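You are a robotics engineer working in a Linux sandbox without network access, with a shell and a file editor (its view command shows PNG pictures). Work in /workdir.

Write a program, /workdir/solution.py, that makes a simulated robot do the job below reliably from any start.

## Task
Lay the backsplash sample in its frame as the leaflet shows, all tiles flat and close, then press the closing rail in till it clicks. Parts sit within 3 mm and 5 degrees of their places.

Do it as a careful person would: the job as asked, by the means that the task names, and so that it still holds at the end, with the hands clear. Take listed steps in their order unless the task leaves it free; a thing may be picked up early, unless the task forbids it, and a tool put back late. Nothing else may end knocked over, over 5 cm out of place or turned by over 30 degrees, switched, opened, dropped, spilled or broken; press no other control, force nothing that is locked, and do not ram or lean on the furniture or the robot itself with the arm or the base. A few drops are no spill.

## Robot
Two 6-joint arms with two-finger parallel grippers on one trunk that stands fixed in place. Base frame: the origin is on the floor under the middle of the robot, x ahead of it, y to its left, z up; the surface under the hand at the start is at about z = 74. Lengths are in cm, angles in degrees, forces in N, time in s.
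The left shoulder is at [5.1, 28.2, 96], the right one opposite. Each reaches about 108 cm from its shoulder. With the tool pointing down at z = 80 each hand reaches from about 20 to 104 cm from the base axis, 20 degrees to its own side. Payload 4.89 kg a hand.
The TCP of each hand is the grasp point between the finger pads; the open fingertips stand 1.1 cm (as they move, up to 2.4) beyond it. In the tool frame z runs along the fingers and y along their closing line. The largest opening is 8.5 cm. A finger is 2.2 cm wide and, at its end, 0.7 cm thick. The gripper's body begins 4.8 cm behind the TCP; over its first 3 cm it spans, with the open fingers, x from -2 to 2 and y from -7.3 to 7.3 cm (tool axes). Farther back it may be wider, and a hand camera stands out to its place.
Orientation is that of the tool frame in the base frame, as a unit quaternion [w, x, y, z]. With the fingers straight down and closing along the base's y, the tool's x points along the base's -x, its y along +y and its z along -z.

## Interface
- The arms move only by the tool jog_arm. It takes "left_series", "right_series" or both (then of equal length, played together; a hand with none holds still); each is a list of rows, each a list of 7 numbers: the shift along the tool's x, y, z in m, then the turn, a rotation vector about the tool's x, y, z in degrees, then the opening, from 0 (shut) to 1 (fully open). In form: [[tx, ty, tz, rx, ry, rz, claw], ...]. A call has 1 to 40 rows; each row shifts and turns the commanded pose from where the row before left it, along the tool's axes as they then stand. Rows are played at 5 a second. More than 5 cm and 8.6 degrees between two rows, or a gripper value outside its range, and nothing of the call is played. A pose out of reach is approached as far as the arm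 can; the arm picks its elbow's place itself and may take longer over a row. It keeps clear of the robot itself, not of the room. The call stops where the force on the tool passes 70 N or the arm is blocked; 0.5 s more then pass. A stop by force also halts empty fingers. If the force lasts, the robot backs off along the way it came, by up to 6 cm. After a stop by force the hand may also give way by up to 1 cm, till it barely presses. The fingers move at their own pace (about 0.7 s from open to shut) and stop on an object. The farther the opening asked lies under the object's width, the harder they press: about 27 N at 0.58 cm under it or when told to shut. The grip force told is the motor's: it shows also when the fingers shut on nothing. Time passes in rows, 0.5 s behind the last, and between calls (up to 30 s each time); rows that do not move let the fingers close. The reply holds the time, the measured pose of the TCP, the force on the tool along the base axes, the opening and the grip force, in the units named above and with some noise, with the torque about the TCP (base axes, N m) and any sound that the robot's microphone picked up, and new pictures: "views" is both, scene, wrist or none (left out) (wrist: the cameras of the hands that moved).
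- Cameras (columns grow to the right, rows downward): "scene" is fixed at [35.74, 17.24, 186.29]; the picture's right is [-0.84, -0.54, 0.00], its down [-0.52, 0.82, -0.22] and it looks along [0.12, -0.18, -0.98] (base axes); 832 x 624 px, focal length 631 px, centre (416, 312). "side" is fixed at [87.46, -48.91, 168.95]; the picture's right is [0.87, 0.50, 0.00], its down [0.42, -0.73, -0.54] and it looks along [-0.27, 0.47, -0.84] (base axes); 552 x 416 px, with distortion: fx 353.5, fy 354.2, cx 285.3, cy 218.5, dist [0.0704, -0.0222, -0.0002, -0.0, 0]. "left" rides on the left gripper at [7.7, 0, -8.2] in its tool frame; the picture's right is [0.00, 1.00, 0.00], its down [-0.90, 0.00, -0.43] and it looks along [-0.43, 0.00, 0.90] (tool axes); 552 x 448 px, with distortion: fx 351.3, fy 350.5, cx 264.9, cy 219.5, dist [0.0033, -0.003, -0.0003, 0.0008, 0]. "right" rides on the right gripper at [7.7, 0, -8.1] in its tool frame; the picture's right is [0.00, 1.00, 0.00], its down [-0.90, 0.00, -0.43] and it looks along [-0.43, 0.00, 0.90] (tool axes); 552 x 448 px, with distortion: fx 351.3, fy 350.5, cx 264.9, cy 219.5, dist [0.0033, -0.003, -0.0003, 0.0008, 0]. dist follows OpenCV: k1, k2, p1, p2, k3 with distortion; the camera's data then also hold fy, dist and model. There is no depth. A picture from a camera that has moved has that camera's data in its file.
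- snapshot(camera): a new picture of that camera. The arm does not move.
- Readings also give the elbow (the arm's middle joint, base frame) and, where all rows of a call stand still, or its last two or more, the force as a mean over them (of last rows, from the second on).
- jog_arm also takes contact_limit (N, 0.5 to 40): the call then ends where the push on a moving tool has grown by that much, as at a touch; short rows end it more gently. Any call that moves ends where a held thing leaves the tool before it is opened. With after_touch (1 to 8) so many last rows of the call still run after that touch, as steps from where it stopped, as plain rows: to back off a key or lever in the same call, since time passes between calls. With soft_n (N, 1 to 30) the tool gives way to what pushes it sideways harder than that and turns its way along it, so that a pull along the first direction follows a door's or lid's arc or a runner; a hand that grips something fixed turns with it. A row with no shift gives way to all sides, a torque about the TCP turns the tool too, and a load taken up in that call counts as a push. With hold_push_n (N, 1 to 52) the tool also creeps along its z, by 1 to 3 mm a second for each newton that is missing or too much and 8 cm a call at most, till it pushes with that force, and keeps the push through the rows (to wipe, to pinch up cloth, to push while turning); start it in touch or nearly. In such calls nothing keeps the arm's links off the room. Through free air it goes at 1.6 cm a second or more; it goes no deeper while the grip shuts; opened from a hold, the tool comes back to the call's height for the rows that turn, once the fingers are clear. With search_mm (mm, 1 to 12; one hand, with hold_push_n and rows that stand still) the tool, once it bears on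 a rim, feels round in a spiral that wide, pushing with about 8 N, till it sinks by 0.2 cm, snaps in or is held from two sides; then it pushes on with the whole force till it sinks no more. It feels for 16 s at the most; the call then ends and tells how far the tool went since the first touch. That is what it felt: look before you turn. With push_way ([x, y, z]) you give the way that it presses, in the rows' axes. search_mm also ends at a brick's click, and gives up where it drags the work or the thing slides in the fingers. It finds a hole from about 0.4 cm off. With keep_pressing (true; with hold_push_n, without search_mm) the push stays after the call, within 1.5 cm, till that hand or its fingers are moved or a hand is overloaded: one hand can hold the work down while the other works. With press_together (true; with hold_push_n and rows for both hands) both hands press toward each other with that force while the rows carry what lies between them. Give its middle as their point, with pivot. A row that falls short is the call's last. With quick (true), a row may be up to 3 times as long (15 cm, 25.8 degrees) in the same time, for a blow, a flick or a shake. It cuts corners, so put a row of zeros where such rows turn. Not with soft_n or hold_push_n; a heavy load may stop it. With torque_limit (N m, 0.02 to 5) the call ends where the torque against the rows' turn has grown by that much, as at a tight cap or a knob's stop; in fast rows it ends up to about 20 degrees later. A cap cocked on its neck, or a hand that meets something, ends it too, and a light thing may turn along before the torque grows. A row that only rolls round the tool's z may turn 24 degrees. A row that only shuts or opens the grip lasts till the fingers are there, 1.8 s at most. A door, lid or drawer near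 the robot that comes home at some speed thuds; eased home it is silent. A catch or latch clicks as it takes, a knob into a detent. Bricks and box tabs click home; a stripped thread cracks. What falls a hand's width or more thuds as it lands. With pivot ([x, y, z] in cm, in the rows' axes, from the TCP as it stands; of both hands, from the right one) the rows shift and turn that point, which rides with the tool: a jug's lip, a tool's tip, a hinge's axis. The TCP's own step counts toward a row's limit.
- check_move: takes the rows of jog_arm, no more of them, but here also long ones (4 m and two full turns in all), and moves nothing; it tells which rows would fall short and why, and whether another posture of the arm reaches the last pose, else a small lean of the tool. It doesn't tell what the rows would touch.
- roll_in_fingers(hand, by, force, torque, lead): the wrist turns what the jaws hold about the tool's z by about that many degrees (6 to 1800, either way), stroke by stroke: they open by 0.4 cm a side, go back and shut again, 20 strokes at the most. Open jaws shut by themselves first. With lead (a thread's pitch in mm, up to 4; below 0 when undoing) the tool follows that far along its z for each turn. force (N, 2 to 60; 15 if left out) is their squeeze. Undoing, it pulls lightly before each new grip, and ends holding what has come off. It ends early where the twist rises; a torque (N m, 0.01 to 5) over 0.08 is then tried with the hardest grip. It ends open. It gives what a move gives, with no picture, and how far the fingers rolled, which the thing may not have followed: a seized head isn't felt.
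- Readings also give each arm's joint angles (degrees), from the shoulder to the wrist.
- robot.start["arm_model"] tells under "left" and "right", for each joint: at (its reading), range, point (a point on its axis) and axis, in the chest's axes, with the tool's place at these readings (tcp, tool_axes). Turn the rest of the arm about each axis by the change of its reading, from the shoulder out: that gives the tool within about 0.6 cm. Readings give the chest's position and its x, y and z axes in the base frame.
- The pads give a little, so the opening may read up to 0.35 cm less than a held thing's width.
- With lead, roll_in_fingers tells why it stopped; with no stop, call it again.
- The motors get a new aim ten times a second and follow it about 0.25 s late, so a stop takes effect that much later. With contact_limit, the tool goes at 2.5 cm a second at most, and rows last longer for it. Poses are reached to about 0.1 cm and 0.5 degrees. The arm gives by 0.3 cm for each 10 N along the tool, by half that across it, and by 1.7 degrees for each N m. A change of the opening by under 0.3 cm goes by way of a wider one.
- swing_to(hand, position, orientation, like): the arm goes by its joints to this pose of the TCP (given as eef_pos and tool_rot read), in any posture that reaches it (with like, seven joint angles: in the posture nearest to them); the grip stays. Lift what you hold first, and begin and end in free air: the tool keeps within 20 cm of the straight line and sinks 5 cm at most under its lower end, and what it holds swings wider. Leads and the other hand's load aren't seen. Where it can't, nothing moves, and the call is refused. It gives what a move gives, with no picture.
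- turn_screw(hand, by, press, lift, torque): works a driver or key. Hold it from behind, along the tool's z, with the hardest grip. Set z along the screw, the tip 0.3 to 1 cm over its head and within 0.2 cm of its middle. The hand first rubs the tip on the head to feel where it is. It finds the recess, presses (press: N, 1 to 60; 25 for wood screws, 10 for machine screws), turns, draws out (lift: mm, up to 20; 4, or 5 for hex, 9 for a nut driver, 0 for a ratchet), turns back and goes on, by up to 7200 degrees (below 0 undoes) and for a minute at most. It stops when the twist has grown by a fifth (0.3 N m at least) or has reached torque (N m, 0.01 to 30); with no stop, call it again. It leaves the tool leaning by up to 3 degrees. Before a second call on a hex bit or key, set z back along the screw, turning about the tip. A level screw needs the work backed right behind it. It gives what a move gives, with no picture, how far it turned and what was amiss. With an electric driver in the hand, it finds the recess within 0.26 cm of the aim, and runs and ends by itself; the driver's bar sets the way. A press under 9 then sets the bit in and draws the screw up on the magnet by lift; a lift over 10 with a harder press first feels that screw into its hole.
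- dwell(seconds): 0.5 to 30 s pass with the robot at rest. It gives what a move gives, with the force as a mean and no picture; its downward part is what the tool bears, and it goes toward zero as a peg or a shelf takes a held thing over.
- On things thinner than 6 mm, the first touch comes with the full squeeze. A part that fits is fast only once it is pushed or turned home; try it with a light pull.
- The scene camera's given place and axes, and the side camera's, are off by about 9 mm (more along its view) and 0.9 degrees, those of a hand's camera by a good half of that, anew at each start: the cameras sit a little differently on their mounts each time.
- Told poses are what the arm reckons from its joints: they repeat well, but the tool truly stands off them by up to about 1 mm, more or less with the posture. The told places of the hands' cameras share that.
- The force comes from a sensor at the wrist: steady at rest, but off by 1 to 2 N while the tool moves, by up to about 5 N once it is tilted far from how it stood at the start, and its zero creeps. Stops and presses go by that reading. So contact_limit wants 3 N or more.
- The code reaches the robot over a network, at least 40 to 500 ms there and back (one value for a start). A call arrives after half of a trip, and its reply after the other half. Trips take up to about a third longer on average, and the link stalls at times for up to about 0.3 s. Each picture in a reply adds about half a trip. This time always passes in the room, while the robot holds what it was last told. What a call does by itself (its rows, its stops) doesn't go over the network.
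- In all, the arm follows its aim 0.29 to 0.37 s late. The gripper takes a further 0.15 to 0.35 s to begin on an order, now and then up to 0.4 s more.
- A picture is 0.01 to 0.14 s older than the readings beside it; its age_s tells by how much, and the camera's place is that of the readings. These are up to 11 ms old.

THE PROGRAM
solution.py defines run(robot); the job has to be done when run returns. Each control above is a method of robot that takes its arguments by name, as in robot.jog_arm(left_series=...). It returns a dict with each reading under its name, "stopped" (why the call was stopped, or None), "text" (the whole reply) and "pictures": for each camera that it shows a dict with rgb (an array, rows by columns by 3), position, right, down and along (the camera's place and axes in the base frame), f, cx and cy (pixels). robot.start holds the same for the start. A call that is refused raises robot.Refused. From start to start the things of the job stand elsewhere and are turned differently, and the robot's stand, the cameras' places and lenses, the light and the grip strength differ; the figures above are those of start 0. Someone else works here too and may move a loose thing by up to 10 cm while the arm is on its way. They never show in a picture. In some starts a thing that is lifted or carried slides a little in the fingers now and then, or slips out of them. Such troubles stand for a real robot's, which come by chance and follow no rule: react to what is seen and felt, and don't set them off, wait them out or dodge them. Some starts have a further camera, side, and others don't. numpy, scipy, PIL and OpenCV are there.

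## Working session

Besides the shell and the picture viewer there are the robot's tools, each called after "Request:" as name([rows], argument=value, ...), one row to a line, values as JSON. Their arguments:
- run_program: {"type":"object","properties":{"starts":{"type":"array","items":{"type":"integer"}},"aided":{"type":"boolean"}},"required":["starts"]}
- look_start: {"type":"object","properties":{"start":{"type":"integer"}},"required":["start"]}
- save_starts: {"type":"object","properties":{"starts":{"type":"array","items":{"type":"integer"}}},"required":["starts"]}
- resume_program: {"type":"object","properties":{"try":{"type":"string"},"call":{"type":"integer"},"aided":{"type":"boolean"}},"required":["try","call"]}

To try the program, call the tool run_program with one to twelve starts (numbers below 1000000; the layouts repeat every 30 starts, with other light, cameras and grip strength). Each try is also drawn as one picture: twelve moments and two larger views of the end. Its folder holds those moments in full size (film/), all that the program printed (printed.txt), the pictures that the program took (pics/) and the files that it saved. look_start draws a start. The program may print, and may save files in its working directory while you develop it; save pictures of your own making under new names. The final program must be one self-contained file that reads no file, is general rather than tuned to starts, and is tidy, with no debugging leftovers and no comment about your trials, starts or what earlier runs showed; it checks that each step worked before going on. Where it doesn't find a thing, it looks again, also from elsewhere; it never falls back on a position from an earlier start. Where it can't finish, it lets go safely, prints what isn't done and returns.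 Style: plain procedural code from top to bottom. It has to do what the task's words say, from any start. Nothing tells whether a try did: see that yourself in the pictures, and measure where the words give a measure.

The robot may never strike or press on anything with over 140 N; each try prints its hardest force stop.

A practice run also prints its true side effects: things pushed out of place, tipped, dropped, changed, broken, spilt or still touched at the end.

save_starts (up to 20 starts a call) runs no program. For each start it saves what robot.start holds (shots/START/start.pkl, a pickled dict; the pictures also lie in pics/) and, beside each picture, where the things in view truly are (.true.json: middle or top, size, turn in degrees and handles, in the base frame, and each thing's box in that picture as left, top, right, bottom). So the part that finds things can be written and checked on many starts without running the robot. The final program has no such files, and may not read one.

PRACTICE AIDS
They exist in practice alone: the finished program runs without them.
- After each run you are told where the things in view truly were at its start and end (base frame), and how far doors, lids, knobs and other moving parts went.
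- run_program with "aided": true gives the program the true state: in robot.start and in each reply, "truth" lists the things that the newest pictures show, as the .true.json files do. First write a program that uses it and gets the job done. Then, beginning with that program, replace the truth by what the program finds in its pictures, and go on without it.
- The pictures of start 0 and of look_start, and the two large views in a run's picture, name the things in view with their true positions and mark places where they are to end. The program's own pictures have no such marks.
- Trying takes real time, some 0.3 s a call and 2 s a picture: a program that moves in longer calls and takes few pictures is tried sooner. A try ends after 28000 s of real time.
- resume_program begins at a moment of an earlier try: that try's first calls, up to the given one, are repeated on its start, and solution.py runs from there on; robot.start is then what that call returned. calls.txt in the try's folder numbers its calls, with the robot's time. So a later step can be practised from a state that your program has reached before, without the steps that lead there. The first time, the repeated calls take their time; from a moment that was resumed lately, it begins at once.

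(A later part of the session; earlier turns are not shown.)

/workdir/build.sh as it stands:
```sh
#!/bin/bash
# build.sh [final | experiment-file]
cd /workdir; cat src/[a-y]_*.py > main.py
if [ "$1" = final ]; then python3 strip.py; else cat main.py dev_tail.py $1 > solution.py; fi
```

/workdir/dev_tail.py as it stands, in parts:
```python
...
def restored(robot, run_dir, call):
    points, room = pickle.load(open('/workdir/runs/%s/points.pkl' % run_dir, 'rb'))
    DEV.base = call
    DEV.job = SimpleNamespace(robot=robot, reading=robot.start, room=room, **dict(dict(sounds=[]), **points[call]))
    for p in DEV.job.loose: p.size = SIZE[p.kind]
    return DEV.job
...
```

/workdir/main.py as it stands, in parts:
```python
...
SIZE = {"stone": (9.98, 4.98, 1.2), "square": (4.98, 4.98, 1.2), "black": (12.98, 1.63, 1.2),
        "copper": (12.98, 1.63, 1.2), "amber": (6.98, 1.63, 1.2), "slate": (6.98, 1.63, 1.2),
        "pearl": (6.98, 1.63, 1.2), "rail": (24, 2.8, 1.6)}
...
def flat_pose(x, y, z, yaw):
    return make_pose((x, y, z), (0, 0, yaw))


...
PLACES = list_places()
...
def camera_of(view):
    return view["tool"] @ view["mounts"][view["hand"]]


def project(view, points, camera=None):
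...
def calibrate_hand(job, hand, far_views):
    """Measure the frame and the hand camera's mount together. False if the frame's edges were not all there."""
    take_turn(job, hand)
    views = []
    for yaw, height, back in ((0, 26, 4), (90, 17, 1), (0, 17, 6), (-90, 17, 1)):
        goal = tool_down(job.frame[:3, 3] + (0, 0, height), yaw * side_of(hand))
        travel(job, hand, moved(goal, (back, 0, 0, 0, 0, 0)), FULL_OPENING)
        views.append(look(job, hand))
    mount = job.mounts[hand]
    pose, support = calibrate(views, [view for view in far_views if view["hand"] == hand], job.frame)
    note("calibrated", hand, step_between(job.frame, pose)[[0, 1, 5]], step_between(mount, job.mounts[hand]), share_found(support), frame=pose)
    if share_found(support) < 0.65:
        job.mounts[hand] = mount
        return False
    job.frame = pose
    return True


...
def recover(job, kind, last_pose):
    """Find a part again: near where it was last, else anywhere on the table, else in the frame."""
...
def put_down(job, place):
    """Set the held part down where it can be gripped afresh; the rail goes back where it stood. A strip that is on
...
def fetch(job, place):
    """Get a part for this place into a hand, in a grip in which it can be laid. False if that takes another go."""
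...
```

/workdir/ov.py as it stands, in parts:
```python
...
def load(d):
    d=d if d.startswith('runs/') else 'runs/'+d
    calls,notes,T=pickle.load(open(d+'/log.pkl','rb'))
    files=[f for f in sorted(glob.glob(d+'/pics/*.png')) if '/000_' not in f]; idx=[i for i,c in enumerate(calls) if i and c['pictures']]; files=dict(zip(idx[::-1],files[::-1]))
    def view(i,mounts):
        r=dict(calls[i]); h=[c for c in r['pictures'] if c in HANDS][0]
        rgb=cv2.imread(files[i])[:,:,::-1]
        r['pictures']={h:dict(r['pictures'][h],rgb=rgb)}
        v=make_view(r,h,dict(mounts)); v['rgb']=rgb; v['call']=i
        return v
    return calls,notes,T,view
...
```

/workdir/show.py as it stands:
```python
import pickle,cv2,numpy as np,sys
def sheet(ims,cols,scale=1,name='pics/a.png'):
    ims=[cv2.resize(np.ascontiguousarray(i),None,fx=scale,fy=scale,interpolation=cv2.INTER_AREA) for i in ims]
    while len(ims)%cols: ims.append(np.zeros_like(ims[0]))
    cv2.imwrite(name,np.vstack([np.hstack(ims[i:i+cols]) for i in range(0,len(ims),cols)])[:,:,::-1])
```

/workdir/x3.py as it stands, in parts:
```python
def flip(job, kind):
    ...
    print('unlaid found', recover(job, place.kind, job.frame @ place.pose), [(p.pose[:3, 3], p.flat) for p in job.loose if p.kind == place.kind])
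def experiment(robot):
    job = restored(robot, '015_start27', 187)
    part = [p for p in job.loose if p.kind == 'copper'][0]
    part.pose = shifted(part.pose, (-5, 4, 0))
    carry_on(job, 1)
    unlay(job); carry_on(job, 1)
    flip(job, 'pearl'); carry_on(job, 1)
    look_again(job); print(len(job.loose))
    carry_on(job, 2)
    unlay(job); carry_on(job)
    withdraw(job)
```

View /workdir/runs/018_start27/film.png

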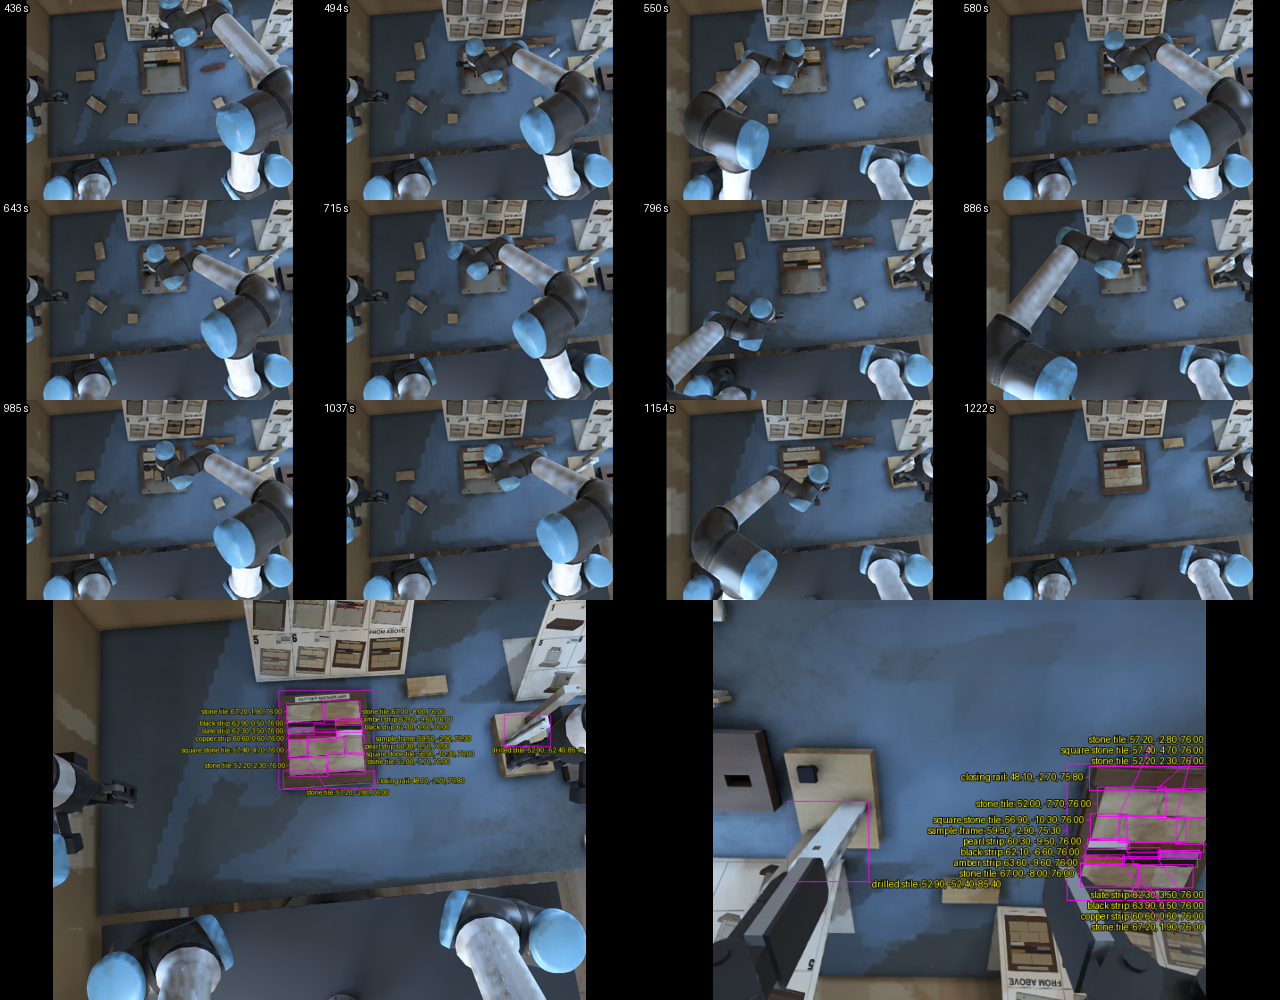

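```bash
cd /workdir
python3 - <<'E'
s=open('x3.py').read()
s=s[:s.index('def experiment')]+'''def experiment(robot):
    job = restored(robot, '015_start27', 187)
    place = PLACES[7]
    fetch(job, place)
    job.held.origin = flat_pose(48, -22, 74, -60)
    put_down(job, place)
    for k in range(2):
        flip(job, 'pearl')
        if k == 0:
            for p in job.loose:
                if p.kind == 'pearl': p.size, p.flat = SIZE['pearl'], True
        for attempt in range(6):
            try:
                if fetch(job, place): print('ready', attempt); break
            except Lost as lost: print('lost', recover(job, 'pearl', lost.args[0]), [(p.size, p.flat) for p in job.loose if p.kind == 'pearl'])
        put_down(job, place)
'''
open('x4.py','w').write(s)
E
./build.sh x4.py && python3 -c "import solution"
```

```text
(no output)
```

Request:
resume_program(try="015_start27", call=187, aided=true)

```text
start 27: the program ran to its end; ended at 758 s after 124 calls; force stops 0; side effects: none; picture: runs/019_start27/film.png
truly, at the start (base frame, cm): sample frame middle [59.5, -3.0, 75.3], turned -91.0 degrees; stone tile middle [37.3, 5.4, 74.6], turned -59.0 degrees; stone tile middle [43.6, 33.9, 74.6], turned 51.0 degrees; black strip middle [48.4, -29.2, 74.6], turned -69.0 degrees; amber strip middle [53.3, -40.9, 74.6], turned -5.0 degrees; slate strip middle [42.1, -41.3, 74.6], turned 30.0 degrees; black strip middle [66.0, -28.2, 74.6], turned -85.0 degrees; copper strip middle [58.3, -30.4, 74.6], turned -82.0 degrees; pearl strip middle [65.7, -43.7, 74.6], turned 124.0 degrees; square stone tile middle [34.5, 15.3, 74.6], turned 84.0 degrees; stone tile middle [52.8, 18.6, 74.6], turned 53.0 degrees; square stone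 tile middle [38.5, -30.8, 74.6], turned 109.0 degrees; stone tile middle [60.3, 39.3, 74.6], turned 89.0 degrees; stone tile middle [74.1, 30.9, 74.6], turned -174.0 degrees; closing rail middle [72.6, -32.8, 75.9], turned -90.0 degrees; drilled stile middle [53.6, -52.5, 85.4], turned -90.0 degrees
truly, at the end (base frame, cm): sample frame middle [59.5, -3.0, 75.3], turned -91.0 degrees; stone tile middle [67.0, -8.0, 76.0], turned 89.0 degrees; stone tile middle [43.6, 33.9, 74.6], turned 51.0 degrees; black strip middle [62.0, -6.6, 76.0], turned 89.0 degrees; amber strip middle [63.6, -9.6, 76.0], turned 88.0 degrees; slate strip middle [62.3, 3.5, 76.0], turned -92.0 degrees; black strip middle [63.9, 0.5, 76.0], turned -91.0 degrees; copper strip middle [58.3, -30.4, 74.6], turned -82.0 degrees; pearl strip middle [37.9, -18.1, 74.6], turned -90.0 degrees; square stone tile middle [34.5, 15.3, 74.6], turned 84.0 degrees; stone tile middle [67.2, 1.9, 76.0], turned -91.0 degrees; square stone tile middle [38.5, -30.8, 74.6], turned 109.0 degrees; stone tile middle [60.3, 39.3, 74.6], turned 89.0 degrees; stone tile middle [74.1, 30.9, 74.6], turned -174.0 degrees; closing rail middle [72.6, -32.8, 75.9], turned -90.0 degrees; drilled stile middle [53.6, -52.5, 85.4], turned -90.0 degrees
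ends 6.96
flipped found True [((6.98, 1.2, 1.63), False)]
lost True [((6.98, 1.63, 1.2), np.True_)]
ready 2
ends 6.96
flipped found True [((6.98, 1.2, 1.63), False)]
lost True [((6.98, 1.63, 1.2), np.True_)]
ready 1
```

```bash
cd /workdir && cut -c1-200 runs/019_start27/notes.txt | grep -v "frame \[\|checkpoint\|nudged\|held " | sed 's/ sup .*//' | head -70
```

```text
#187 t437 grip pearl [ 65.75 -43.75  74.  ] 137.15 right [-1.5 36. ] 3.63 5.78
#189 t443 refit pearl [0.08 0.03 0.   1.  ] 1.0 true[-0.01 -0.01  0.  ] y0.0 tilt0
#192 t450 gripped pearl 1.64 21.8 [-0.    0.01  0.01 -0.24 -0.13  0.12]
#197 t469 put down pearl [ 48. -24.  74.] 0.05 (6.98, 1.63, 1.2) False
#216 t520 fallen pearl [ 48. -24.  74.]
#216 t520 fit fallen [ 47.8 -24.   74. ]1.2 0.98 [ 47.8 -23.7  74. ]1.2 0.98 [ 47.8 -23.7  74. ]1.2 0.98
#216 t520 grip pearl [ 47.8  -23.99  74.  ] -18.9 right [0. 0.] 3.63 0.0
#218 t527 refit pearl [0.51 0.15 0.   0.38] 0.5 true[-0.52 -0.15  0.2 ] y-0.2 tilt90
#221 t533 gripped pearl 1.2 22.4 [ 0.03 -0.03  0.04 -0.16 -0.   -0.12]
#226 t546 put down pearl [ 48. -24.  74.] 0.0 (6.98, 1.2, 1.63) False
#229 t551 grip pearl [ 48. -24.  74.] -18.73 right [0. 0.] 3.2 0.0
#231 t554 refit pearl [-0.46  0.05  0.    0.35] 0.97 true[-0.04  0.05  0.2 ] y-0.4 tilt90
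#234 t560 gripped pearl 1.2 21.6 [ 0.09 -0.    0.06 -0.24  0.08  0.03]
#239 t574 put down pearl [ 38. -18.  74.] -0.09 (6.98, 1.2, 1.63) True
#249 t600 fallen pearl [ 38. -18.  74.]
#249 t600 fit fallen [ 38.  -18.1  74. ]1.63 0.98 [ 38.  -18.1  74. ]1.63 0.98 [ 38.  -18.1  74. ]1.63 0.98
#249 t600 grip pearl [ 37.96 -18.08  74.  ] -22.36 right [0. 0.] 3.63 0.0
#251 t607 refit pearl [-0.04 -0.04  0.    0.27] 0.78 true[-0.08 -0.    0.  ] y-0.1 tilt0
#254 t613 gripped pearl 1.64 21.6 [-0.02  0.04  0.05 -0.    0.    0.25]
#259 t626 put down pearl [ 38. -18.  74.] 0.02 (6.98, 1.63, 1.2) False
#278 t676 fallen pearl [ 38. -18.  74.]
#278 t676 fit fallen [ 37.8 -18.   74. ]1.2 0.96 [ 37.8 -18.   74. ]1.2 0.96 [ 37.8 -18.   74. ]1.2 0.96
#278 t676 grip pearl [ 37.81 -17.99  74.  ] -22.29 right [0. 0.] 3.2 0.0
#280 t682 refit pearl [ 0.02 -0.03  0.    0.49] 0.83 true[-0.03 -0.05  0.2 ] y-0.9 tilt90
#283 t689 gripped pearl 1.2 21.7 [ 0.01 -0.    0.05  0.08  0.08 -0.1 ]
#288 t702 put down pearl [ 38. -18.  74.] -0.09 (6.98, 1.2, 1.63) True
#298 t728 fallen pearl [ 38. -18.  74.]
#298 t728 fit fallen [ 38.  -17.9  74. ]1.63 1.00 [ 38.  -17.9  74. ]1.63 1.00 [ 38.  -17.9  74. ]1.63 1.00
#298 t728 grip pearl [ 37.99 -17.95  74.  ] -22.3 right [0. 0.] 3.63 0.0
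#300 t734 refit pearl [-0.02 -0.01  0.    0.4 ] 0.97 true[-0.04  0.    0.  ] y-0.5 tilt0
#303 t740 gripped pearl 1.64 21.6 [ 0.07  0.03  0.01 -0.    0.   -0.14]
#308 t753 put down pearl [ 38. -18.  74.] -0.01 (6.98, 1.63, 1.2) False
```

```bash
cd /workdir
cat > strip.py <<'E'
import re
out = []
for line in open('main.py'):
    if re.match(r'\s*(if options: )?(note|checkpoint)\(', line): continue
    out.append(line)
open('solution.py', 'w').write(''.join(out))
E
./build.sh final && python3 -c "import solution" && grep -n "note(\|true_step\|checkpoint" solution.py; awk 'length>120' solution.py | wc -l; wc -l solution.py
cat > chk.py <<'E'
"""chk.py RUNDIR... : short digest of the notes of runs"""
import sys,re,glob
for pat in sys.argv[1:]:
  for d in sorted(glob.glob('runs/'+pat+'*')):
    print('==',d)
    try: L=open(d+'/notes.txt').read().splitlines()
    except OSError: continue
    for l in L:
        l=re.sub(r' sup (\S+).*',r' sup \1',l); w=l.split()[2]; num=lambda k:[float(x) for x in re.findall(r'-?\d+\.?\d*',l[l.index(w):])][k]
        show=w in('SAID','early','not','fallen','fit','dragged','put','pressed','found','calibrated','parts','travel')
        if w=='travel': show=num(4)>120
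        if w=='check': show=abs(num(1))>.16 or abs(num(0))>.2 or abs(num(2))>1.6
        if w=='frame': show=num(3)<.56 or max(abs(num(0)),abs(num(1)))>.3
        if w=='refit': show=num(4)<.5 or ('true' in l and (abs(num(5))>.3 or abs(num(6))>.2))
        if w=='grip': show=num(3)>150
        if w=='rail': show=True
        if w=='pushed': show='True' in l
        if show and l!=locals().get('prev'): print(l[:230])
        prev=l
    print(L[-1][:14])
E
./build.sh
```

```text
0
1401 solution.py
```

Request:
run_program(starts=[6,20,28,24,4,1], aided=true)

```text
start 6: the program ran to its end; ended at 853 s after 375 calls; force stops 0; side effects: none; picture: runs/020_start6/film.png
truly, at the start (base frame, cm): sample frame middle [62.6, 4.1, 75.3], turned -87.0 degrees; stone tile middle [59.4, 24.9, 74.6], turned -161.0 degrees; stone tile middle [46.5, 38.8, 74.6], turned -31.0 degrees; black strip middle [44.5, -24.3, 74.6], turned 56.0 degrees; amber strip middle [35.3, -25.6, 74.6], turned -97.0 degrees; slate strip middle [53.8, -34.0, 74.6], turned 4.0 degrees; black strip middle [67.2, -18.8, 74.6], turned 56.0 degrees; copper strip middle [58.3, -19.3, 74.6], turned -78.0 degrees; pearl strip middle [88.7, -24.0, 74.6], turned -180.0 degrees; square stone tile middle [90.4, 35.6, 74.6], turned 93.0 degrees; stone tile middle [67.8, 39.1, 74.6], turned -72.0 degrees; square stone tile middle [42.4, -12.2, 74.6], turned -59.0 degrees; stone tile middle [39.0, 15.8, 74.6], turned -104.0 degrees; stone tile middle [73.1, 26.7, 74.6], turned 155.0 degrees; closing rail middle [75.8, -27.0, 75.9], turned -92.0 degrees; drilled stile middle [58.6, -42.5, 85.4], turned -90.0 degrees
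truly, at the end (base frame, cm): sample frame middle [62.6, 4.1, 75.3], turned -87.0 degrees; stone tile middle [70.4, -0.5, 76.0], turned -87.0 degrees; stone tile middle [55.1, 8.8, 76.0], turned -88.0 degrees; black strip middle [65.4, 0.7, 76.0], turned 93.0 degrees; amber strip middle [67.2, -2.3, 76.0], turned -87.0 degrees; slate strip middle [64.9, 10.8, 76.0], turned -87.0 degrees; black strip middle [66.7, 7.8, 76.0], turned 93.0 degrees; copper strip middle [63.4, 7.7, 76.0], turned -87.0 degrees; pearl strip middle [63.9, -2.4, 76.0], turned -87.0 degrees; square stone tile middle [60.6, -3.4, 76.0], turned -177.0 degrees; stone tile middle [55.5, -1.2, 76.0], turned 93.0 degrees; square stone tile middle [59.9, 11.5, 76.0], turned -177.0 degrees; stone tile middle [60.3, 4.1, 76.0], turned -87.0 degrees; stone tile middle [69.9, 9.5, 76.0], turned 93.0 degrees; closing rail middle [51.1, 3.6, 75.8], turned 93.0 degrees; drilled stile middle [58.6, -42.5, 85.4], turned -90.0 degrees
All tiles are laid and the rail has clicked in.

start 20: the program ran to its end; ended at 799 s after 369 calls; force stops 0; side effects: none; picture: runs/020_start20/film.png
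truly, at the start (base frame, cm): sample frame middle [62.4, 1.3, 75.3], turned -93.0 degrees; stone tile middle [70.9, 41.3, 74.6], turned 48.0 degrees; stone tile middle [47.2, 37.6, 74.6], turned -124.0 degrees; black strip middle [35.1, -7.0, 74.6], turned 16.0 degrees; amber strip middle [40.6, -24.4, 74.6], turned 3.0 degrees; slate strip middle [51.9, -18.2, 74.6], turned -87.0 degrees; black strip middle [60.7, -23.9, 74.6], turned -77.0 degrees; copper strip middle [41.0, -18.1, 74.6], turned -178.0 degrees; pearl strip middle [40.5, -31.4, 74.6], turned 47.0 degrees; square stone tile middle [65.2, 20.2, 74.6], turned -114.0 degrees; stone tile middle [34.6, 3.6, 74.6], turned 8.0 degrees; square stone tile middle [61.2, -37.3, 74.6], turned -96.0 degrees; stone tile middle [54.4, 22.0, 74.6], turned -122.0 degrees; stone tile middle [38.7, 15.8, 74.6], turned 169.0 degrees; closing rail middle [73.8, -32.5, 75.9], turned -89.0 degrees; drilled stile middle [53.6, -47.5, 85.4], turned -90.0 degrees
truly, at the end (base frame, cm): sample frame middle [62.4, 1.3, 75.3], turned -93.0 degrees; stone tile middle [54.8, -3.2, 76.0], turned 87.0 degrees; stone tile middle [55.3, 6.7, 76.0], turned 87.0 degrees; black strip middle [64.8, -2.4, 76.0], turned 87.0 degrees; amber strip middle [66.3, -5.5, 76.0], turned 87.0 degrees; slate strip middle [65.4, 7.6, 76.0], turned 87.0 degrees; black strip middle [66.9, 4.5, 76.0], turned -93.0 degrees; copper strip middle [63.6, 4.8, 76.0], turned 87.0 degrees; pearl strip middle [63.0, -5.3, 76.0], turned 87.0 degrees; square stone tile middle [60.5, 8.9, 76.0], turned 177.0 degrees; stone tile middle [69.7, -4.1, 76.0], turned 87.0 degrees; square stone tile middle [59.6, -6.1, 76.0], turned -4.0 degrees; stone tile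 middle [70.2, 5.9, 76.0], turned 87.0 degrees; stone tile middle [60.1, 1.5, 76.0], turned 87.0 degrees; closing rail middle [50.9, 1.9, 75.8], turned -93.0 degrees; drilled stile middle [53.6, -47.5, 85.4], turned -90.0 degrees
Looking for the stone part.
All tiles are laid and the rail has clicked in.

start 28: the program ran to its end; ended at 842 s after 355 calls; force stops 0; side effects: none; picture: runs/020_start28/film.png
truly, at the start (base frame, cm): sample frame middle [68.0, 3.8, 75.3], turned 91.0 degrees; stone tile middle [97.2, 33.0, 74.6], turned -47.0 degrees; stone tile middle [56.4, 49.5, 74.6], turned 99.0 degrees; black strip middle [41.3, -18.1, 74.6], turned 178.0 degrees; amber strip middle [62.9, -31.8, 74.6], turned -5.0 degrees; slate strip middle [44.8, -33.8, 74.6], turned 65.0 degrees; black strip middle [48.6, -8.4, 74.6], turned 69.0 degrees; copper strip middle [61.3, -18.6, 74.6], turned -75.0 degrees; pearl strip middle [55.2, -24.4, 74.6], turned 75.0 degrees; square stone tile middle [59.5, 32.3, 74.6], turned 52.0 degrees; stone tile middle [49.7, 33.0, 74.6], turned 66.0 degrees; square stone tile middle [90.9, -29.2, 74.6], turned -87.0 degrees; stone tile middle [85.5, 40.0, 74.6], turned 72.0 degrees; stone tile middle [70.6, 25.8, 74.6], turned 141.0 degrees; closing rail middle [73.1, -22.3, 75.2], turned 73.0 degrees; drilled stile middle [63.6, -42.5, 85.4], turned -90.0 degrees
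truly, at the end (base frame, cm): sample frame middle [68.0, 3.8, 75.3], turned 91.0 degrees; stone tile middle [75.5, -1.1, 76.0], turned 91.0 degrees; stone tile middle [75.3, 8.9, 76.0], turned -89.0 degrees; black strip middle [65.3, 7.3, 76.0], turned 91.0 degrees; amber strip middle [63.6, 10.2, 76.0], turned -89.0 degrees; slate strip middle [65.5, -2.8, 76.0], turned 91.0 degrees; black strip middle [63.8, 0.2, 76.0], turned 91.0 degrees; copper strip middle [67.1, 0.3, 76.0], turned 91.0 degrees; pearl strip middle [66.9, 10.3, 76.0], turned -89.0 degrees; square stone tile middle [70.2, 11.2, 76.0], turned 1.0 degrees; stone tile middle [60.3, 8.5, 76.0], turned -89.0 degrees; square stone tile middle [70.6, -3.7, 76.0], turned 1.0 degrees; stone tile middle [70.4, 3.8, 76.0], turned 91.0 degrees; stone tile middle [60.6, -1.4, 76.0], turned -89.0 degrees; closing rail middle [79.5, 4.0, 75.8], turned -89.0 degrees; drilled stile middle [63.6, -42.5, 85.4], turned -90.0 degrees
All tiles are laid and the rail has clicked in.

start 24: the program ran to its end; ended at 1226 s after 490 calls; force stops 0; side effects: none; picture: runs/020_start24/film.png
truly, at the start (base frame, cm): sample frame middle [43.8, 0.4, 75.3], turned -22.0 degrees; stone tile middle [39.7, 26.7, 74.6], turned -64.0 degrees; stone tile middle [51.9, 29.4, 74.6], turned 70.0 degrees; black strip middle [49.0, -26.6, 74.6], turned -9.0 degrees; amber strip middle [73.5, -5.9, 74.6], turned -25.0 degrees; slate strip middle [64.2, -36.3, 74.6], turned 49.0 degrees; black strip middle [42.5, -20.0, 74.6], turned 172.0 degrees; copper strip middle [41.9, -32.7, 74.6], turned -13.0 degrees; pearl strip middle [63.4, -16.2, 74.6], turned -65.0 degrees; square stone tile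 middle [62.9, 31.8, 74.6], turned 58.0 degrees; stone tile middle [64.2, 3.8, 74.6], turned 94.0 degrees; square stone tile middle [55.8, -37.8, 74.6], turned 164.0 degrees; stone tile middle [65.8, 41.8, 74.6], turned 156.0 degrees; stone tile middle [67.7, 15.1, 74.6], turned 176.0 degrees; closing rail middle [78.7, -28.6, 75.9], turned -93.0 degrees; rail holder middle [78.7, -28.6, 74.8], turned -93.0 degrees
truly, at the end (base frame, cm): sample frame middle [43.8, 0.4, 75.3], turned -22.0 degrees; stone tile middle [39.7, 26.7, 74.6], turned -64.0 degrees; stone tile middle [41.9, 9.3, 76.0], turned -22.0 degrees; black strip middle [48.0, 1.5, 76.0], turned 158.0 degrees; amber strip middle [51.4, 1.9, 76.0], turned 158.0 degrees; slate strip middle [38.7, 5.2, 76.0], turned -22.0 degrees; black strip middle [42.1, 5.6, 76.0], turned 158.0 degrees; copper strip middle [40.8, 2.6, 76.0], turned -22.0 degrees; pearl strip middle [50.2, -1.1, 76.0], turned 158.0 degrees; square stone tile middle [35.9, 0.9, 76.0], turned 68.0 degrees; stone tile middle [51.1, 5.6, 76.0], turned 158.0 degrees; square stone tile middle [49.7, -4.6, 76.0], turned -21.0 degrees; stone tile middle [36.3, -4.7, 76.0], turned 159.0 degrees; stone tile middle [42.8, -1.9, 76.0], turned 158.0 degrees; closing rail middle [78.7, -28.6, 75.9], turned -93.0 degrees; drilled stile middle [58.6, -52.5, 85.4], turned -90.0 degrees
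Looking for the stone part.
Stopped: no stone part was found. Not done: stone, rail

start 4: the program ran to its end; ended at 874 s after 378 calls; force stops 0; side effects: none; picture: runs/020_start4/film.png
truly, at the start (base frame, cm): sample frame middle [76.6, 4.9, 75.3], turned -94.0 degrees; stone tile middle [57.6, 16.5, 74.6], turned -92.0 degrees; stone tile middle [52.6, 30.2, 74.6], turned 0.0 degrees; black strip middle [64.3, -25.4, 74.6], turned 97.0 degrees; amber strip middle [49.6, 4.2, 74.6], turned -120.0 degrees; slate strip middle [45.6, -10.4, 74.6], turned -58.0 degrees; black strip middle [78.7, -19.6, 74.6], turned 66.0 degrees; copper strip middle [69.2, -16.2, 74.6], turned -86.0 degrees; pearl strip middle [78.5, -35.3, 74.6], turned -148.0 degrees; square stone tile middle [47.2, 41.0, 74.6], turned 90.0 degrees; stone tile middle [86.3, 27.3, 74.6], turned 159.0 degrees; square stone tile middle [47.4, -27.5, 74.6], turned 101.0 degrees; stone tile middle [69.1, 48.9, 74.6], turned 139.0 degrees; stone tile middle [99.5, 46.4, 74.6], turned 63.0 degrees; closing rail middle [87.0, -24.4, 75.9], turned -94.0 degrees; drilled stile middle [68.6, -42.5, 85.4], turned -90.0 degrees
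truly, at the end (base frame, cm): sample frame middle [76.6, 4.9, 75.3], turned -94.0 degrees; stone tile middle [83.8, -0.5, 76.0], turned 86.0 degrees; stone tile middle [74.2, 5.2, 76.0], turned -94.0 degrees; black strip middle [79.0, 1.2, 76.0], turned -94.0 degrees; amber strip middle [80.4, -1.9, 76.0], turned -94.0 degrees; slate strip middle [79.7, 11.3, 76.0], turned -94.0 degrees; black strip middle [81.1, 8.2, 76.0], turned -94.0 degrees; copper strip middle [77.9, 8.4, 76.0], turned 85.0 degrees; pearl strip middle [77.1, -1.6, 76.0], turned -94.0 degrees; square stone tile middle [74.9, 12.7, 76.0], turned -94.0 degrees; stone tile middle [84.5, 9.4, 76.0], turned 86.0 degrees; square stone tile middle [73.7, -2.2, 76.0], turned 176.0 degrees; stone tile middle [69.6, 10.6, 76.0], turned 86.0 degrees; stone tile middle [68.9, 0.6, 76.0], turned 86.0 degrees; closing rail middle [65.2, 5.8, 75.8], turned 86.0 degrees; drilled stile middle [68.6, -42.5, 85.4], turned -90.0 degrees
All tiles are laid and the rail has clicked in.

start 1: the program ran to its end; ended at 760 s after 354 calls; force stops 0; side effects: none; picture: runs/020_start1/film.png
truly, at the start (base frame, cm): sample frame middle [66.8, -4.2, 75.3], turned 8.0 degrees; stone tile middle [38.3, 7.7, 74.6], turned -87.0 degrees; stone tile middle [33.2, 22.7, 74.6], turned -117.0 degrees; black strip middle [42.0, -24.9, 74.6], turned 13.0 degrees; amber strip middle [62.2, -32.5, 74.6], turned 34.0 degrees; slate strip middle [62.1, -43.9, 74.6], turned 45.0 degrees; black strip middle [67.2, -22.1, 74.6], turned -175.0 degrees; copper strip middle [36.9, -7.9, 74.6], turned 73.0 degrees; pearl strip middle [51.2, -33.3, 74.6], turned -126.0 degrees; square stone tile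 middle [86.4, 38.0, 74.6], turned -101.0 degrees; stone tile middle [64.1, 17.0, 74.6], turned -90.0 degrees; square stone tile middle [41.9, -38.0, 74.6], turned -110.0 degrees; stone tile middle [52.4, 31.5, 74.6], turned 63.0 degrees; stone tile middle [76.8, 19.8, 74.6], turned -98.0 degrees; closing rail middle [78.4, -32.6, 75.9], turned -91.0 degrees; rail holder middle [78.4, -32.6, 74.8], turned -91.0 degrees
truly, at the end (base frame, cm): sample frame middle [66.8, -4.2, 75.3], turned 8.0 degrees; stone tile middle [67.0, -6.6, 76.0], turned 8.0 degrees; stone tile middle [72.8, -10.9, 76.0], turned -172.0 degrees; black strip middle [69.9, -1.1, 76.0], turned -172.0 degrees; amber strip middle [72.7, 0.9, 76.0], turned 8.0 degrees; slate strip middle [60.0, -2.6, 76.0], turned -172.0 degrees; black strip middle [62.7, -0.5, 76.0], turned -172.0 degrees; copper strip middle [63.2, -3.8, 76.0], turned 8.0 degrees; pearl strip middle [73.1, -2.3, 76.0], turned -172.0 degrees; square stone tile middle [74.5, -5.5, 76.0], turned -82.0 degrees; stone tile middle [60.7, 2.5, 76.0], turned 8.0 degrees; square stone tile middle [59.7, -7.7, 76.0], turned -82.0 degrees; stone tile middle [62.8, -12.3, 76.0], turned 8.0 degrees; stone tile middle [70.6, 3.9, 76.0], turned 8.0 degrees; closing rail middle [68.4, -15.6, 75.8], turned -172.0 degrees; drilled stile middle [58.6, -52.5, 85.4], turned -90.0 degrees
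All tiles are laid and the rail has clicked in.
```

```bash
cd /workdir
python3 chk.py 020 | cut -c1-200
```

```text
== runs/020_start1
#32 t46 found [66.5 -4. ] 8.0
#40 t68 calibrated right [ 0.21 -0.31 -0.01] [-0.24  0.06 -0.05  0.15 -0.5   0.3 ] 0.91
#49 t90 calibrated left [ 0.04 -0.03  0.2 ] [ 0.24  0.15  0.42 -0.25 -0.27  0.1 ] 0.85
#49 t90 parts slate(62,-44)1.13 black(67,-22)1.10 pearl(51,-33)1.10 amber(62,-32)1.04 stone(52,32)1.00 square(42,-38)0.99 stone(33,23)0.98 stone(64,17)0.96 stone(77,20)0.96 copper(37,-8)0.92 square(86
#137 t307 refit slate [ 0.18 -0.03  0.   -0.53] 0.5 true[-0.32  0.03  0.  ] y0.5 tilt0 sup 0.92
#186 t405 frame [ 0.04 -0.03 -0.01] 0.51 sup 0.75
#220 t473 frame [ 0.08  0.19 -0.74] 0.51 sup 0.75
#220 t473 frame [ 0.08  0.19 -0.79] 0.52 sup 0.75
#228 t490 frame [-0.02  0.09  0.48] 0.41 sup 0.41
#287 t610 frame [ 0.   -0.04 -0.09] 0.55 sup 0.74
#330 t700 frame [0.05 0.02 0.05] 0.49 sup 0.75
#330 t700 frame [0.06 0.02 0.04] 0.55 sup 0.78
#343 t730 rail at [-0.02 -0.15  0.82 -0.21  0.03  0.03] stopped in row 19 (right hand): the force on the tool changed by as much as was asked; the commanded pose now lies on the row's line, as far alo
#344 t740 rail at [ 0.26  0.01  0.36  1.5  -0.31  0.61] stopped in row 2 (right hand): it sank and bears again, or is held from two sides; the commanded pose is now the measured one
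#349 t751 SAID heard: snap
#351 t754 pressed 0 0.0 ['heard: snap']
#351 t754 pres
== runs/020_start20
#32 t46 found [62.5  1. ] -92.0
#40 t69 calibrated right [-0.24 -0.12 -1.44] [ 0.15 -0.29  0.1  -0.12  0.29 -0.4 ] 0.95
#49 t93 calibrated left [-0.    0.01  0.09] [ 0.26  0.13  0.49  0.43 -0.43 -0.14] 0.89
#49 t93 parts black(61,-24)1.18 pearl(40,-31)1.07 copper(41,-18)1.04 black(35,-7)1.02 stone(47,38)1.00 amber(41,-24)0.99 stone(39,16)0.97 stone(54,22)0.97 square(65,20)0.97 slate(52,-18)0.96 stone(71,
#63 t157 fallen stone [54.41 22.04 74.  ]
#63 t157 fit fallen [56.7 29.4 74. ]4.98 0.84 [56.7 29.4 74. ]4.98 0.84 [56.7 29.4 74. ]4.98 0.84
#179 t401 frame [-0.05  0.02  0.04] 0.49 sup 0.73
#359 t779 rail at [-0.01  0.01  0.47  0.33 -0.07 -0.23] None
#364 t790 SAID heard: snap
#366 t793 pressed 0 0.04 ['heard: snap']
#366 t793 pres
== runs/020_start24
#32 t52 found [44.  -0.5] -20.0
#40 t75 calibrated right [-0.58  0.74 -1.63] [ 0.48 -0.32 -0.13  0.24  0.16 -0.15] 0.88
#49 t98 calibrated left [0.13 0.03 0.21] [ 0.49  0.54  0.26 -0.33  0.13 -0.19] 0.91
#49 t98 parts slate(64,-36)1.11 pearl(64,-16)1.05 square(56,-38)1.03 stone(52,30)1.01 square(63,32)0.96 copper(42,-33)0.95 black(42,-20)0.94 stone(64,4)0.90 stone(66,42)0.89 stone(68,15)0.88 black(49,
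#62 t153 parts slate(64,-36)1.05 pearl(64,-16)1.04 square(56,-38)1.02 stone(52,30)1.00 black(49,-27)0.97 black(42,-20)0.95 copper(42,-33)0.93 square(63,32)0.93 stone(64,4)0.92 stone(66,42)0.89 stone(6
#84 t211 parts pearl(64,-16)1.04 slate(64,-36)1.02 square(56,-38)1.00 copper(42,-32)0.98 black(42,-20)0.98 stone(52,30)0.98 stone(64,4)0.96 black(49,-26)0.94 square(63,32)0.93 stone(66,42)0.89 stone(6
#84 t211 parts pearl(64,-16)1.23 slate(64,-36)1.12 square(56,-38)1.10 stone(66,42)1.08 copper(42,-32)1.08 black(42,-20)1.08 stone(52,30)1.08 stone(64,4)1.06 amber(74,-6)1.05 black(49,-26)1.04 square(6
#108 t298 refit stone [-0.13 -0.01  0.    1.47] 0.46 true[ 0.08 -0.04  0.  ] y-0.5 tilt0 sup 0.81
#174 t446 refit slate [ 0.63  0.09  0.   -2.49] 0.6 true[-0.7  -0.11  0.  ] y0.5 tilt0 sup 0.90
#182 t463 early [ 0.48  0.03  1.32 -0.29  0.15 -0.14] true[-0.58  0.05 -0.  ] y-0.2 tilt0
#186 t477 put down slate [ 64. -28.  74.] 0.02 (6.98, 1.63, 1.2) False
#220 t551 frame [ 0.02 -0.    0.26] 0.44 sup 0.78
#220 t551 frame [ 0.02 -0.    0.27] 0.44 sup 0.78
#224 t566 put down black [ 58. -24.  74.] 0.31 (12.98, 1.63, 1.2) False
#231 t580 refit black [ 0.33  0.08  0.   -0.03] 0.66 true[-0.4  -0.01  0.  ] y0.0 tilt0 sup 0.67
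#327 t794 early [ 0.54 -0.04  0.57  0.05  0.02  0.13] true[-0.1  -0.04 -0.55] y0.3 tilt0
#331 t806 put down stone [70. 18. 74.] 0.53 (9.98, 4.98, 1.2) False
#415 t992 parts rail(79,-28)0.76
#437 t1043 parts rail(79,-28)0.76
#437 t1043 parts rail(79,-28)0.86
#444 t1090 fallen stone [43.76  0.35 74.  ]
#444 t1090 fit fallen [36.5 -4.6 76.6]4.98 0.49 [36.5 -4.6 76.6]4.98 0.49 [51.   5.7 76.6]4.98 0.44
#458 t1120 parts rail(79,-28)0.77
#480 t1169 parts rail(79,-28)0.76
#480 t1169 parts rail(79,-28)0.86
#487 t1216 fallen stone [43.77  0.41 74.  ]
#487 t1216 fit fallen [36.4 -4.6 76.6]4.98 0.48 [36.4 -4.6 76.6]4.98 0.48 [45.6 -8.4 75.4]4.98 0.45
#487 t1216 fit
== runs/020_start28
#32 t50 found [68.  3.] 92.0
#40 t73 calibrated right [ 0.84 -0.02 -0.77] [ 0.31 -0.21  0.43 -0.19 -0.1   0.09] 0.9
#49 t96 calibrated left [-0.1   0.02 -0.1 ] [ 0.49  0.3  -0.03 -0.    0.44  0.04] 0.88
#49 t96 parts pearl(55,-24)1.09 slate(45,-34)1.09 amber(63,-32)1.02 square(60,32)1.01 rail(73,-22)1.01 copper(61,-18)1.00 stone(70,26)1.00 stone(50,33)0.99 stone(56,50)0.99 square(91,-29)0.97 stone(86
#145 t348 frame [-0.02 -0.09 -0.43] 0.52 sup 0.69
#187 t449 frame [-0.02 -0.03  0.05] 0.49 sup 0.77
#287 t681 grip stone [97.25 32.75 74.  ] 158.7 left [ -1.63 -12.  ] 6.98 79.21
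#344 t814 rail at [  0.01  -0.06   0.85  -0.16  -0.07 179.97] stopped in row 20 (right hand): the force on the tool changed by as much as was asked; the commanded pose now lies on the row's line, as f
#345 t820 rail at [   0.16    0.02    0.37   -2.38    1.61 -179.91] stopped in row 2 (right hand): it sank and bears again, or is held from two sides; the commanded pose is now the measured one
#350 t832 SAID heard: snap
#352 t835 pressed 0 0.06 ['heard: snap']
#352 t835 pres
== runs/020_start4
#32 t50 found [76.5  5. ] -96.0
#40 t73 calibrated right [0.14 0.14 1.57] [-0.38 -0.42  0.38 -0.05  0.3   0.07] 0.93
#49 t98 calibrated left [-0.05 -0.02  0.13] [-0.28 -0.44  0.12  0.28 -0.25 -0.23] 0.94
#49 t98 parts black(79,-20)1.12 black(64,-26)1.10 pearl(78,-36)1.08 copper(69,-16)1.03 stone(69,49)1.01 square(47,41)1.00 square(47,-28)0.97 amber(50,4)0.96 stone(52,30)0.96 stone(86,27)0.93 stone(58,
#188 t436 frame [-0.04  0.    0.12] 0.42 sup 0.83
#188 t436 frame [-0.04  0.02  0.11] 0.48 sup 0.85
#192 t452 put down copper [ 70. -20.  74.] 0.0 (12.98, 1.63, 1.2) False
#331 t760 grip stone [99.5  46.25 74.  ] 157.81 left [  0.37 -12.  ] 6.98 107.0
#354 t811 grip rail [ 87.  -24.5  75.6] 167.93 right [-4.8  0. ] 4.8 95.14
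#367 t845 rail at [-0.06 -0.02  1.31  0.14  0.32 -0.  ] stopped in row 14 (right hand): the force on the tool changed by as much as was asked; the commanded pose now lies on the row's line, as far alo
#368 t852 rail at [-0.07  0.04  0.37  2.17  0.16 -0.01] stopped in row 2 (right hand): it sank and bears again, or is held from two sides; the commanded pose is now the measured one
#373 t864 SAID heard: snap
#375 t867 pressed 0 0.01 ['heard: snap']
#375 t867 pres
== runs/020_start6
#32 t51 found [62.5  4. ] -88.0
#40 t76 calibrated right [-0.05  0.13  0.54] [ 0.17 -0.18  0.07 -0.22  0.02  0.24] 0.84
#49 t98 calibrated left [0.01 0.   0.04] [ 0.11  0.16 -0.16  0.38 -0.14  0.2 ] 0.91
#49 t98 parts black(67,-19)1.17 stone(46,39)1.04 copper(58,-19)1.01 amber(35,-26)1.01 pearl(89,-24)1.00 stone(68,39)0.98 slate(54,-34)0.97 stone(39,16)0.95 square(42,-12)0.93 square(91,36)0.88 stone(6
#79 t190 frame [ 0.03 -0.09  0.4 ] 0.5 sup 0.58
#96 t229 refit black [-0.3  -0.04  0.   -0.59] 0.48 true[ 0.16 -0.11  0.  ] y-0.4 tilt0 sup 0.52
#319 t723 early [-0.52  0.02  1.56 -0.22  4.36  0.05] true[-0.02 -0.03 -0.55] y0.3 tilt4
#323 t737 put down stone [42. 24. 74.] 0.61 (9.98, 4.98, 1.2) False
#352 t797 grip rail [ 75.75 -27.    75.6 ] 207.24 right [0. 0.] 4.8 212.72
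#365 t831 rail at [-0.   -0.02  0.61  0.24 -0.09  0.29] None
#370 t843 SAID heard: snap
#372 t847 pressed 0 0.02 ['heard: snap']
#372 t847 pres
```

View /workdir/runs/020_start24/film.png

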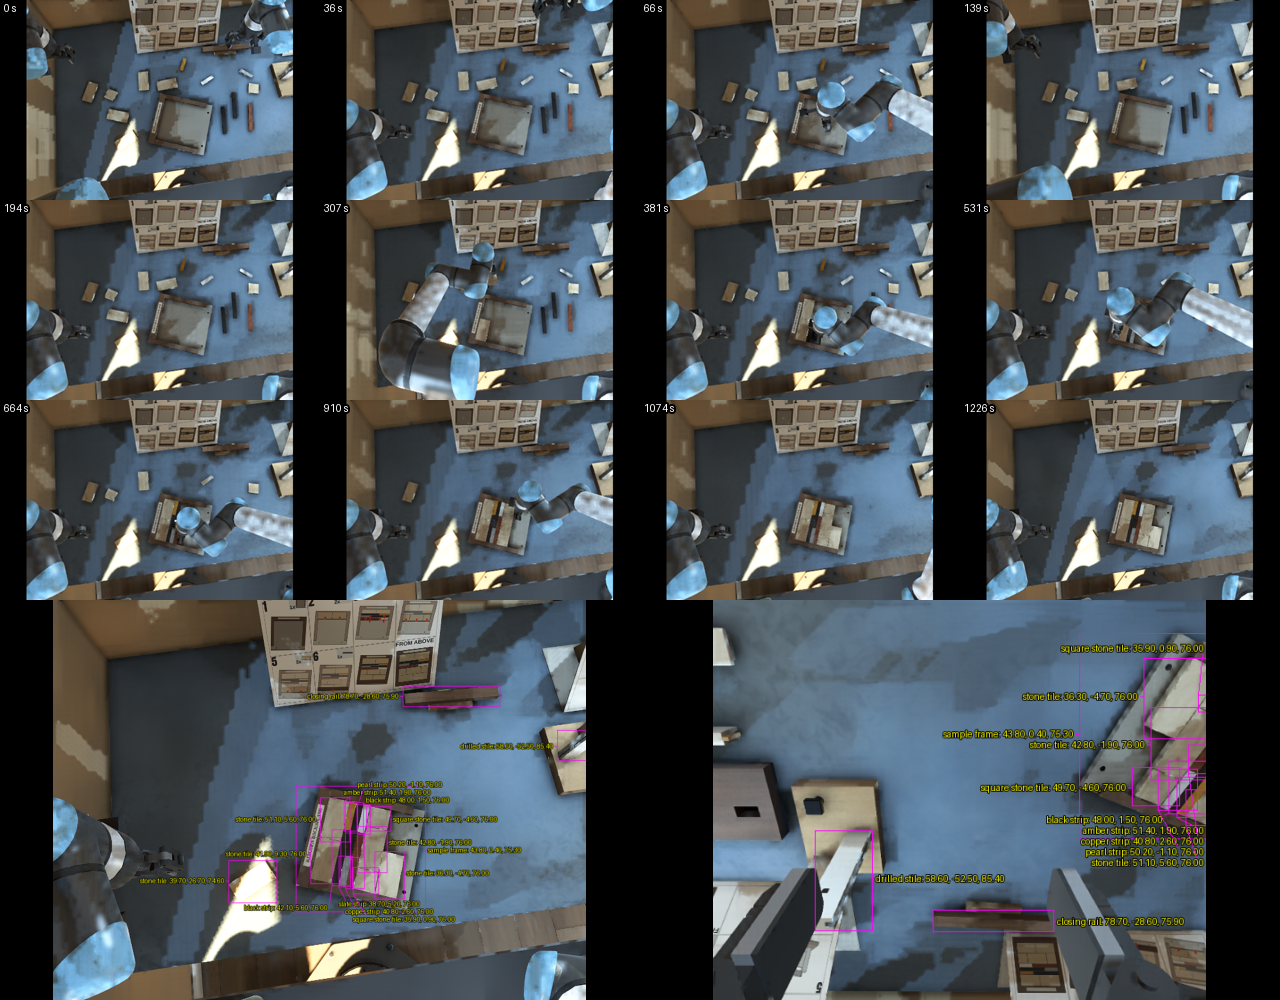

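```bash
cd /workdir && cat > t29.py <<'E'
from ov import *
calls,notes,T,view=load('020_start24')
n=[n for n in notes if 'parts' in n][2]
P=flat_pose(39.7,26.7,74,-64); ims=[]
idx=[i for i,c in enumerate(calls[:85]) if i and c['pictures']]
for i in idx:
    v=view(i,n['mounts']); px=project(v,np.array([[39.7,26.7,75]]))[0]
    if 30<px[0]<520 and 30<px[1]<420 and (camera_of(v)[:3,2]@(P[:3,3]-camera_of(v)[:3,3]))>0:
        im=cv2.copyMakeBorder(v['rgb'],100,100,100,100,0)[int(px[1]):int(px[1])+200,int(px[0]):int(px[0])+200]
        im=cv2.resize(im,None,fx=1.6,fy=1.6,interpolation=cv2.INTER_CUBIC); cv2.putText(im,str(i),(4,16),0,.5,(255,0,0),1); ims.append(im)
print(len(ims)); sheet(ims[:12],4,1)
E
python3 t29.py
```

```text
6
```

View /workdir/pics/a.png

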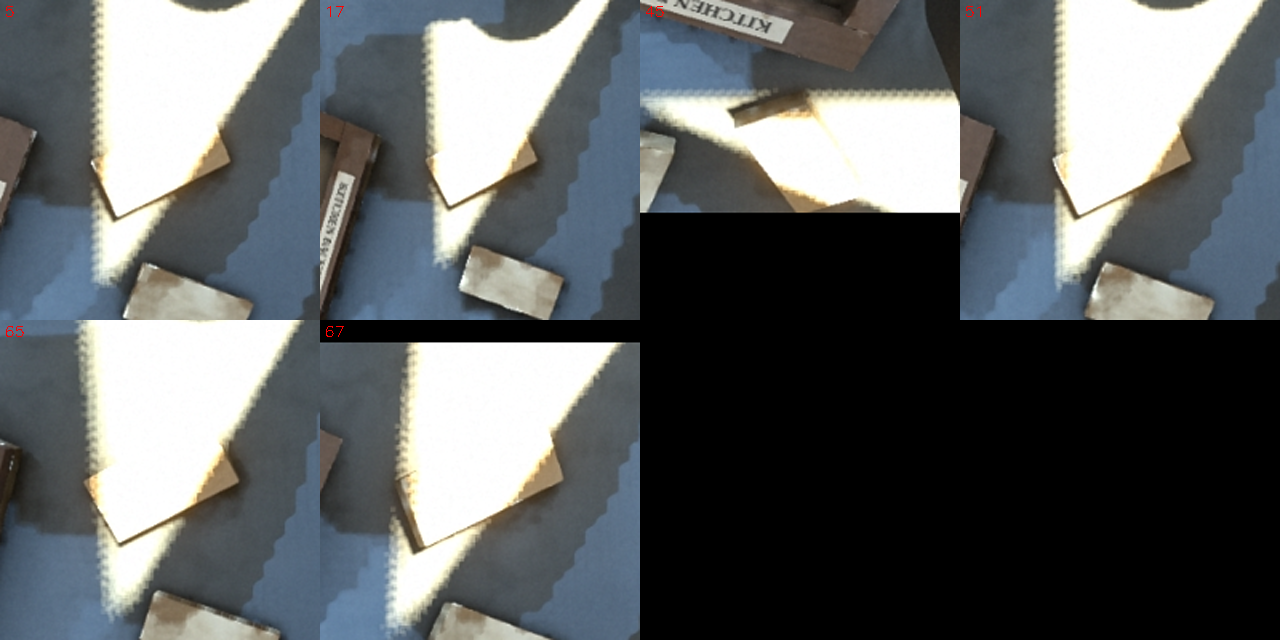

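```bash
cd /workdir && cat > t30.py <<'E'
import glob,json,cv2,numpy as np,sys
from show import sheet
ims=[]
for d in sorted(glob.glob('shots/*'),key=lambda d:int(d.split('/')[1])):
    f=glob.glob(d+'/pics/*scene.png')[0]; im=cv2.imread(f); sat=cv2.morphologyEx((im.min(2)>235).astype(np.uint8),cv2.MORPH_OPEN,np.ones((7,7)))
    if sat.sum()>900:
        print(d,sat.sum(),end='; '); im=im[:,:,::-1].copy(); cv2.putText(im,d[6:],(4,40),0,1.4,(255,0,0),3); ims.append(im)
print(len(glob.glob('shots/*')))
sheet(ims[:16],4,.42)
E
python3 t30.py
```

```text
shots/0 3814; shots/4 1233; shots/19 8051; shots/24 6179; shots/27 1352; shots/33 2289; shots/34 953; shots/43 1169; shots/44 12625; shots/51 3170; shots/52 2252; shots/54 1916; shots/55 4144; shots/61 7366; shots/63 2306; shots/114 2785; 70
```

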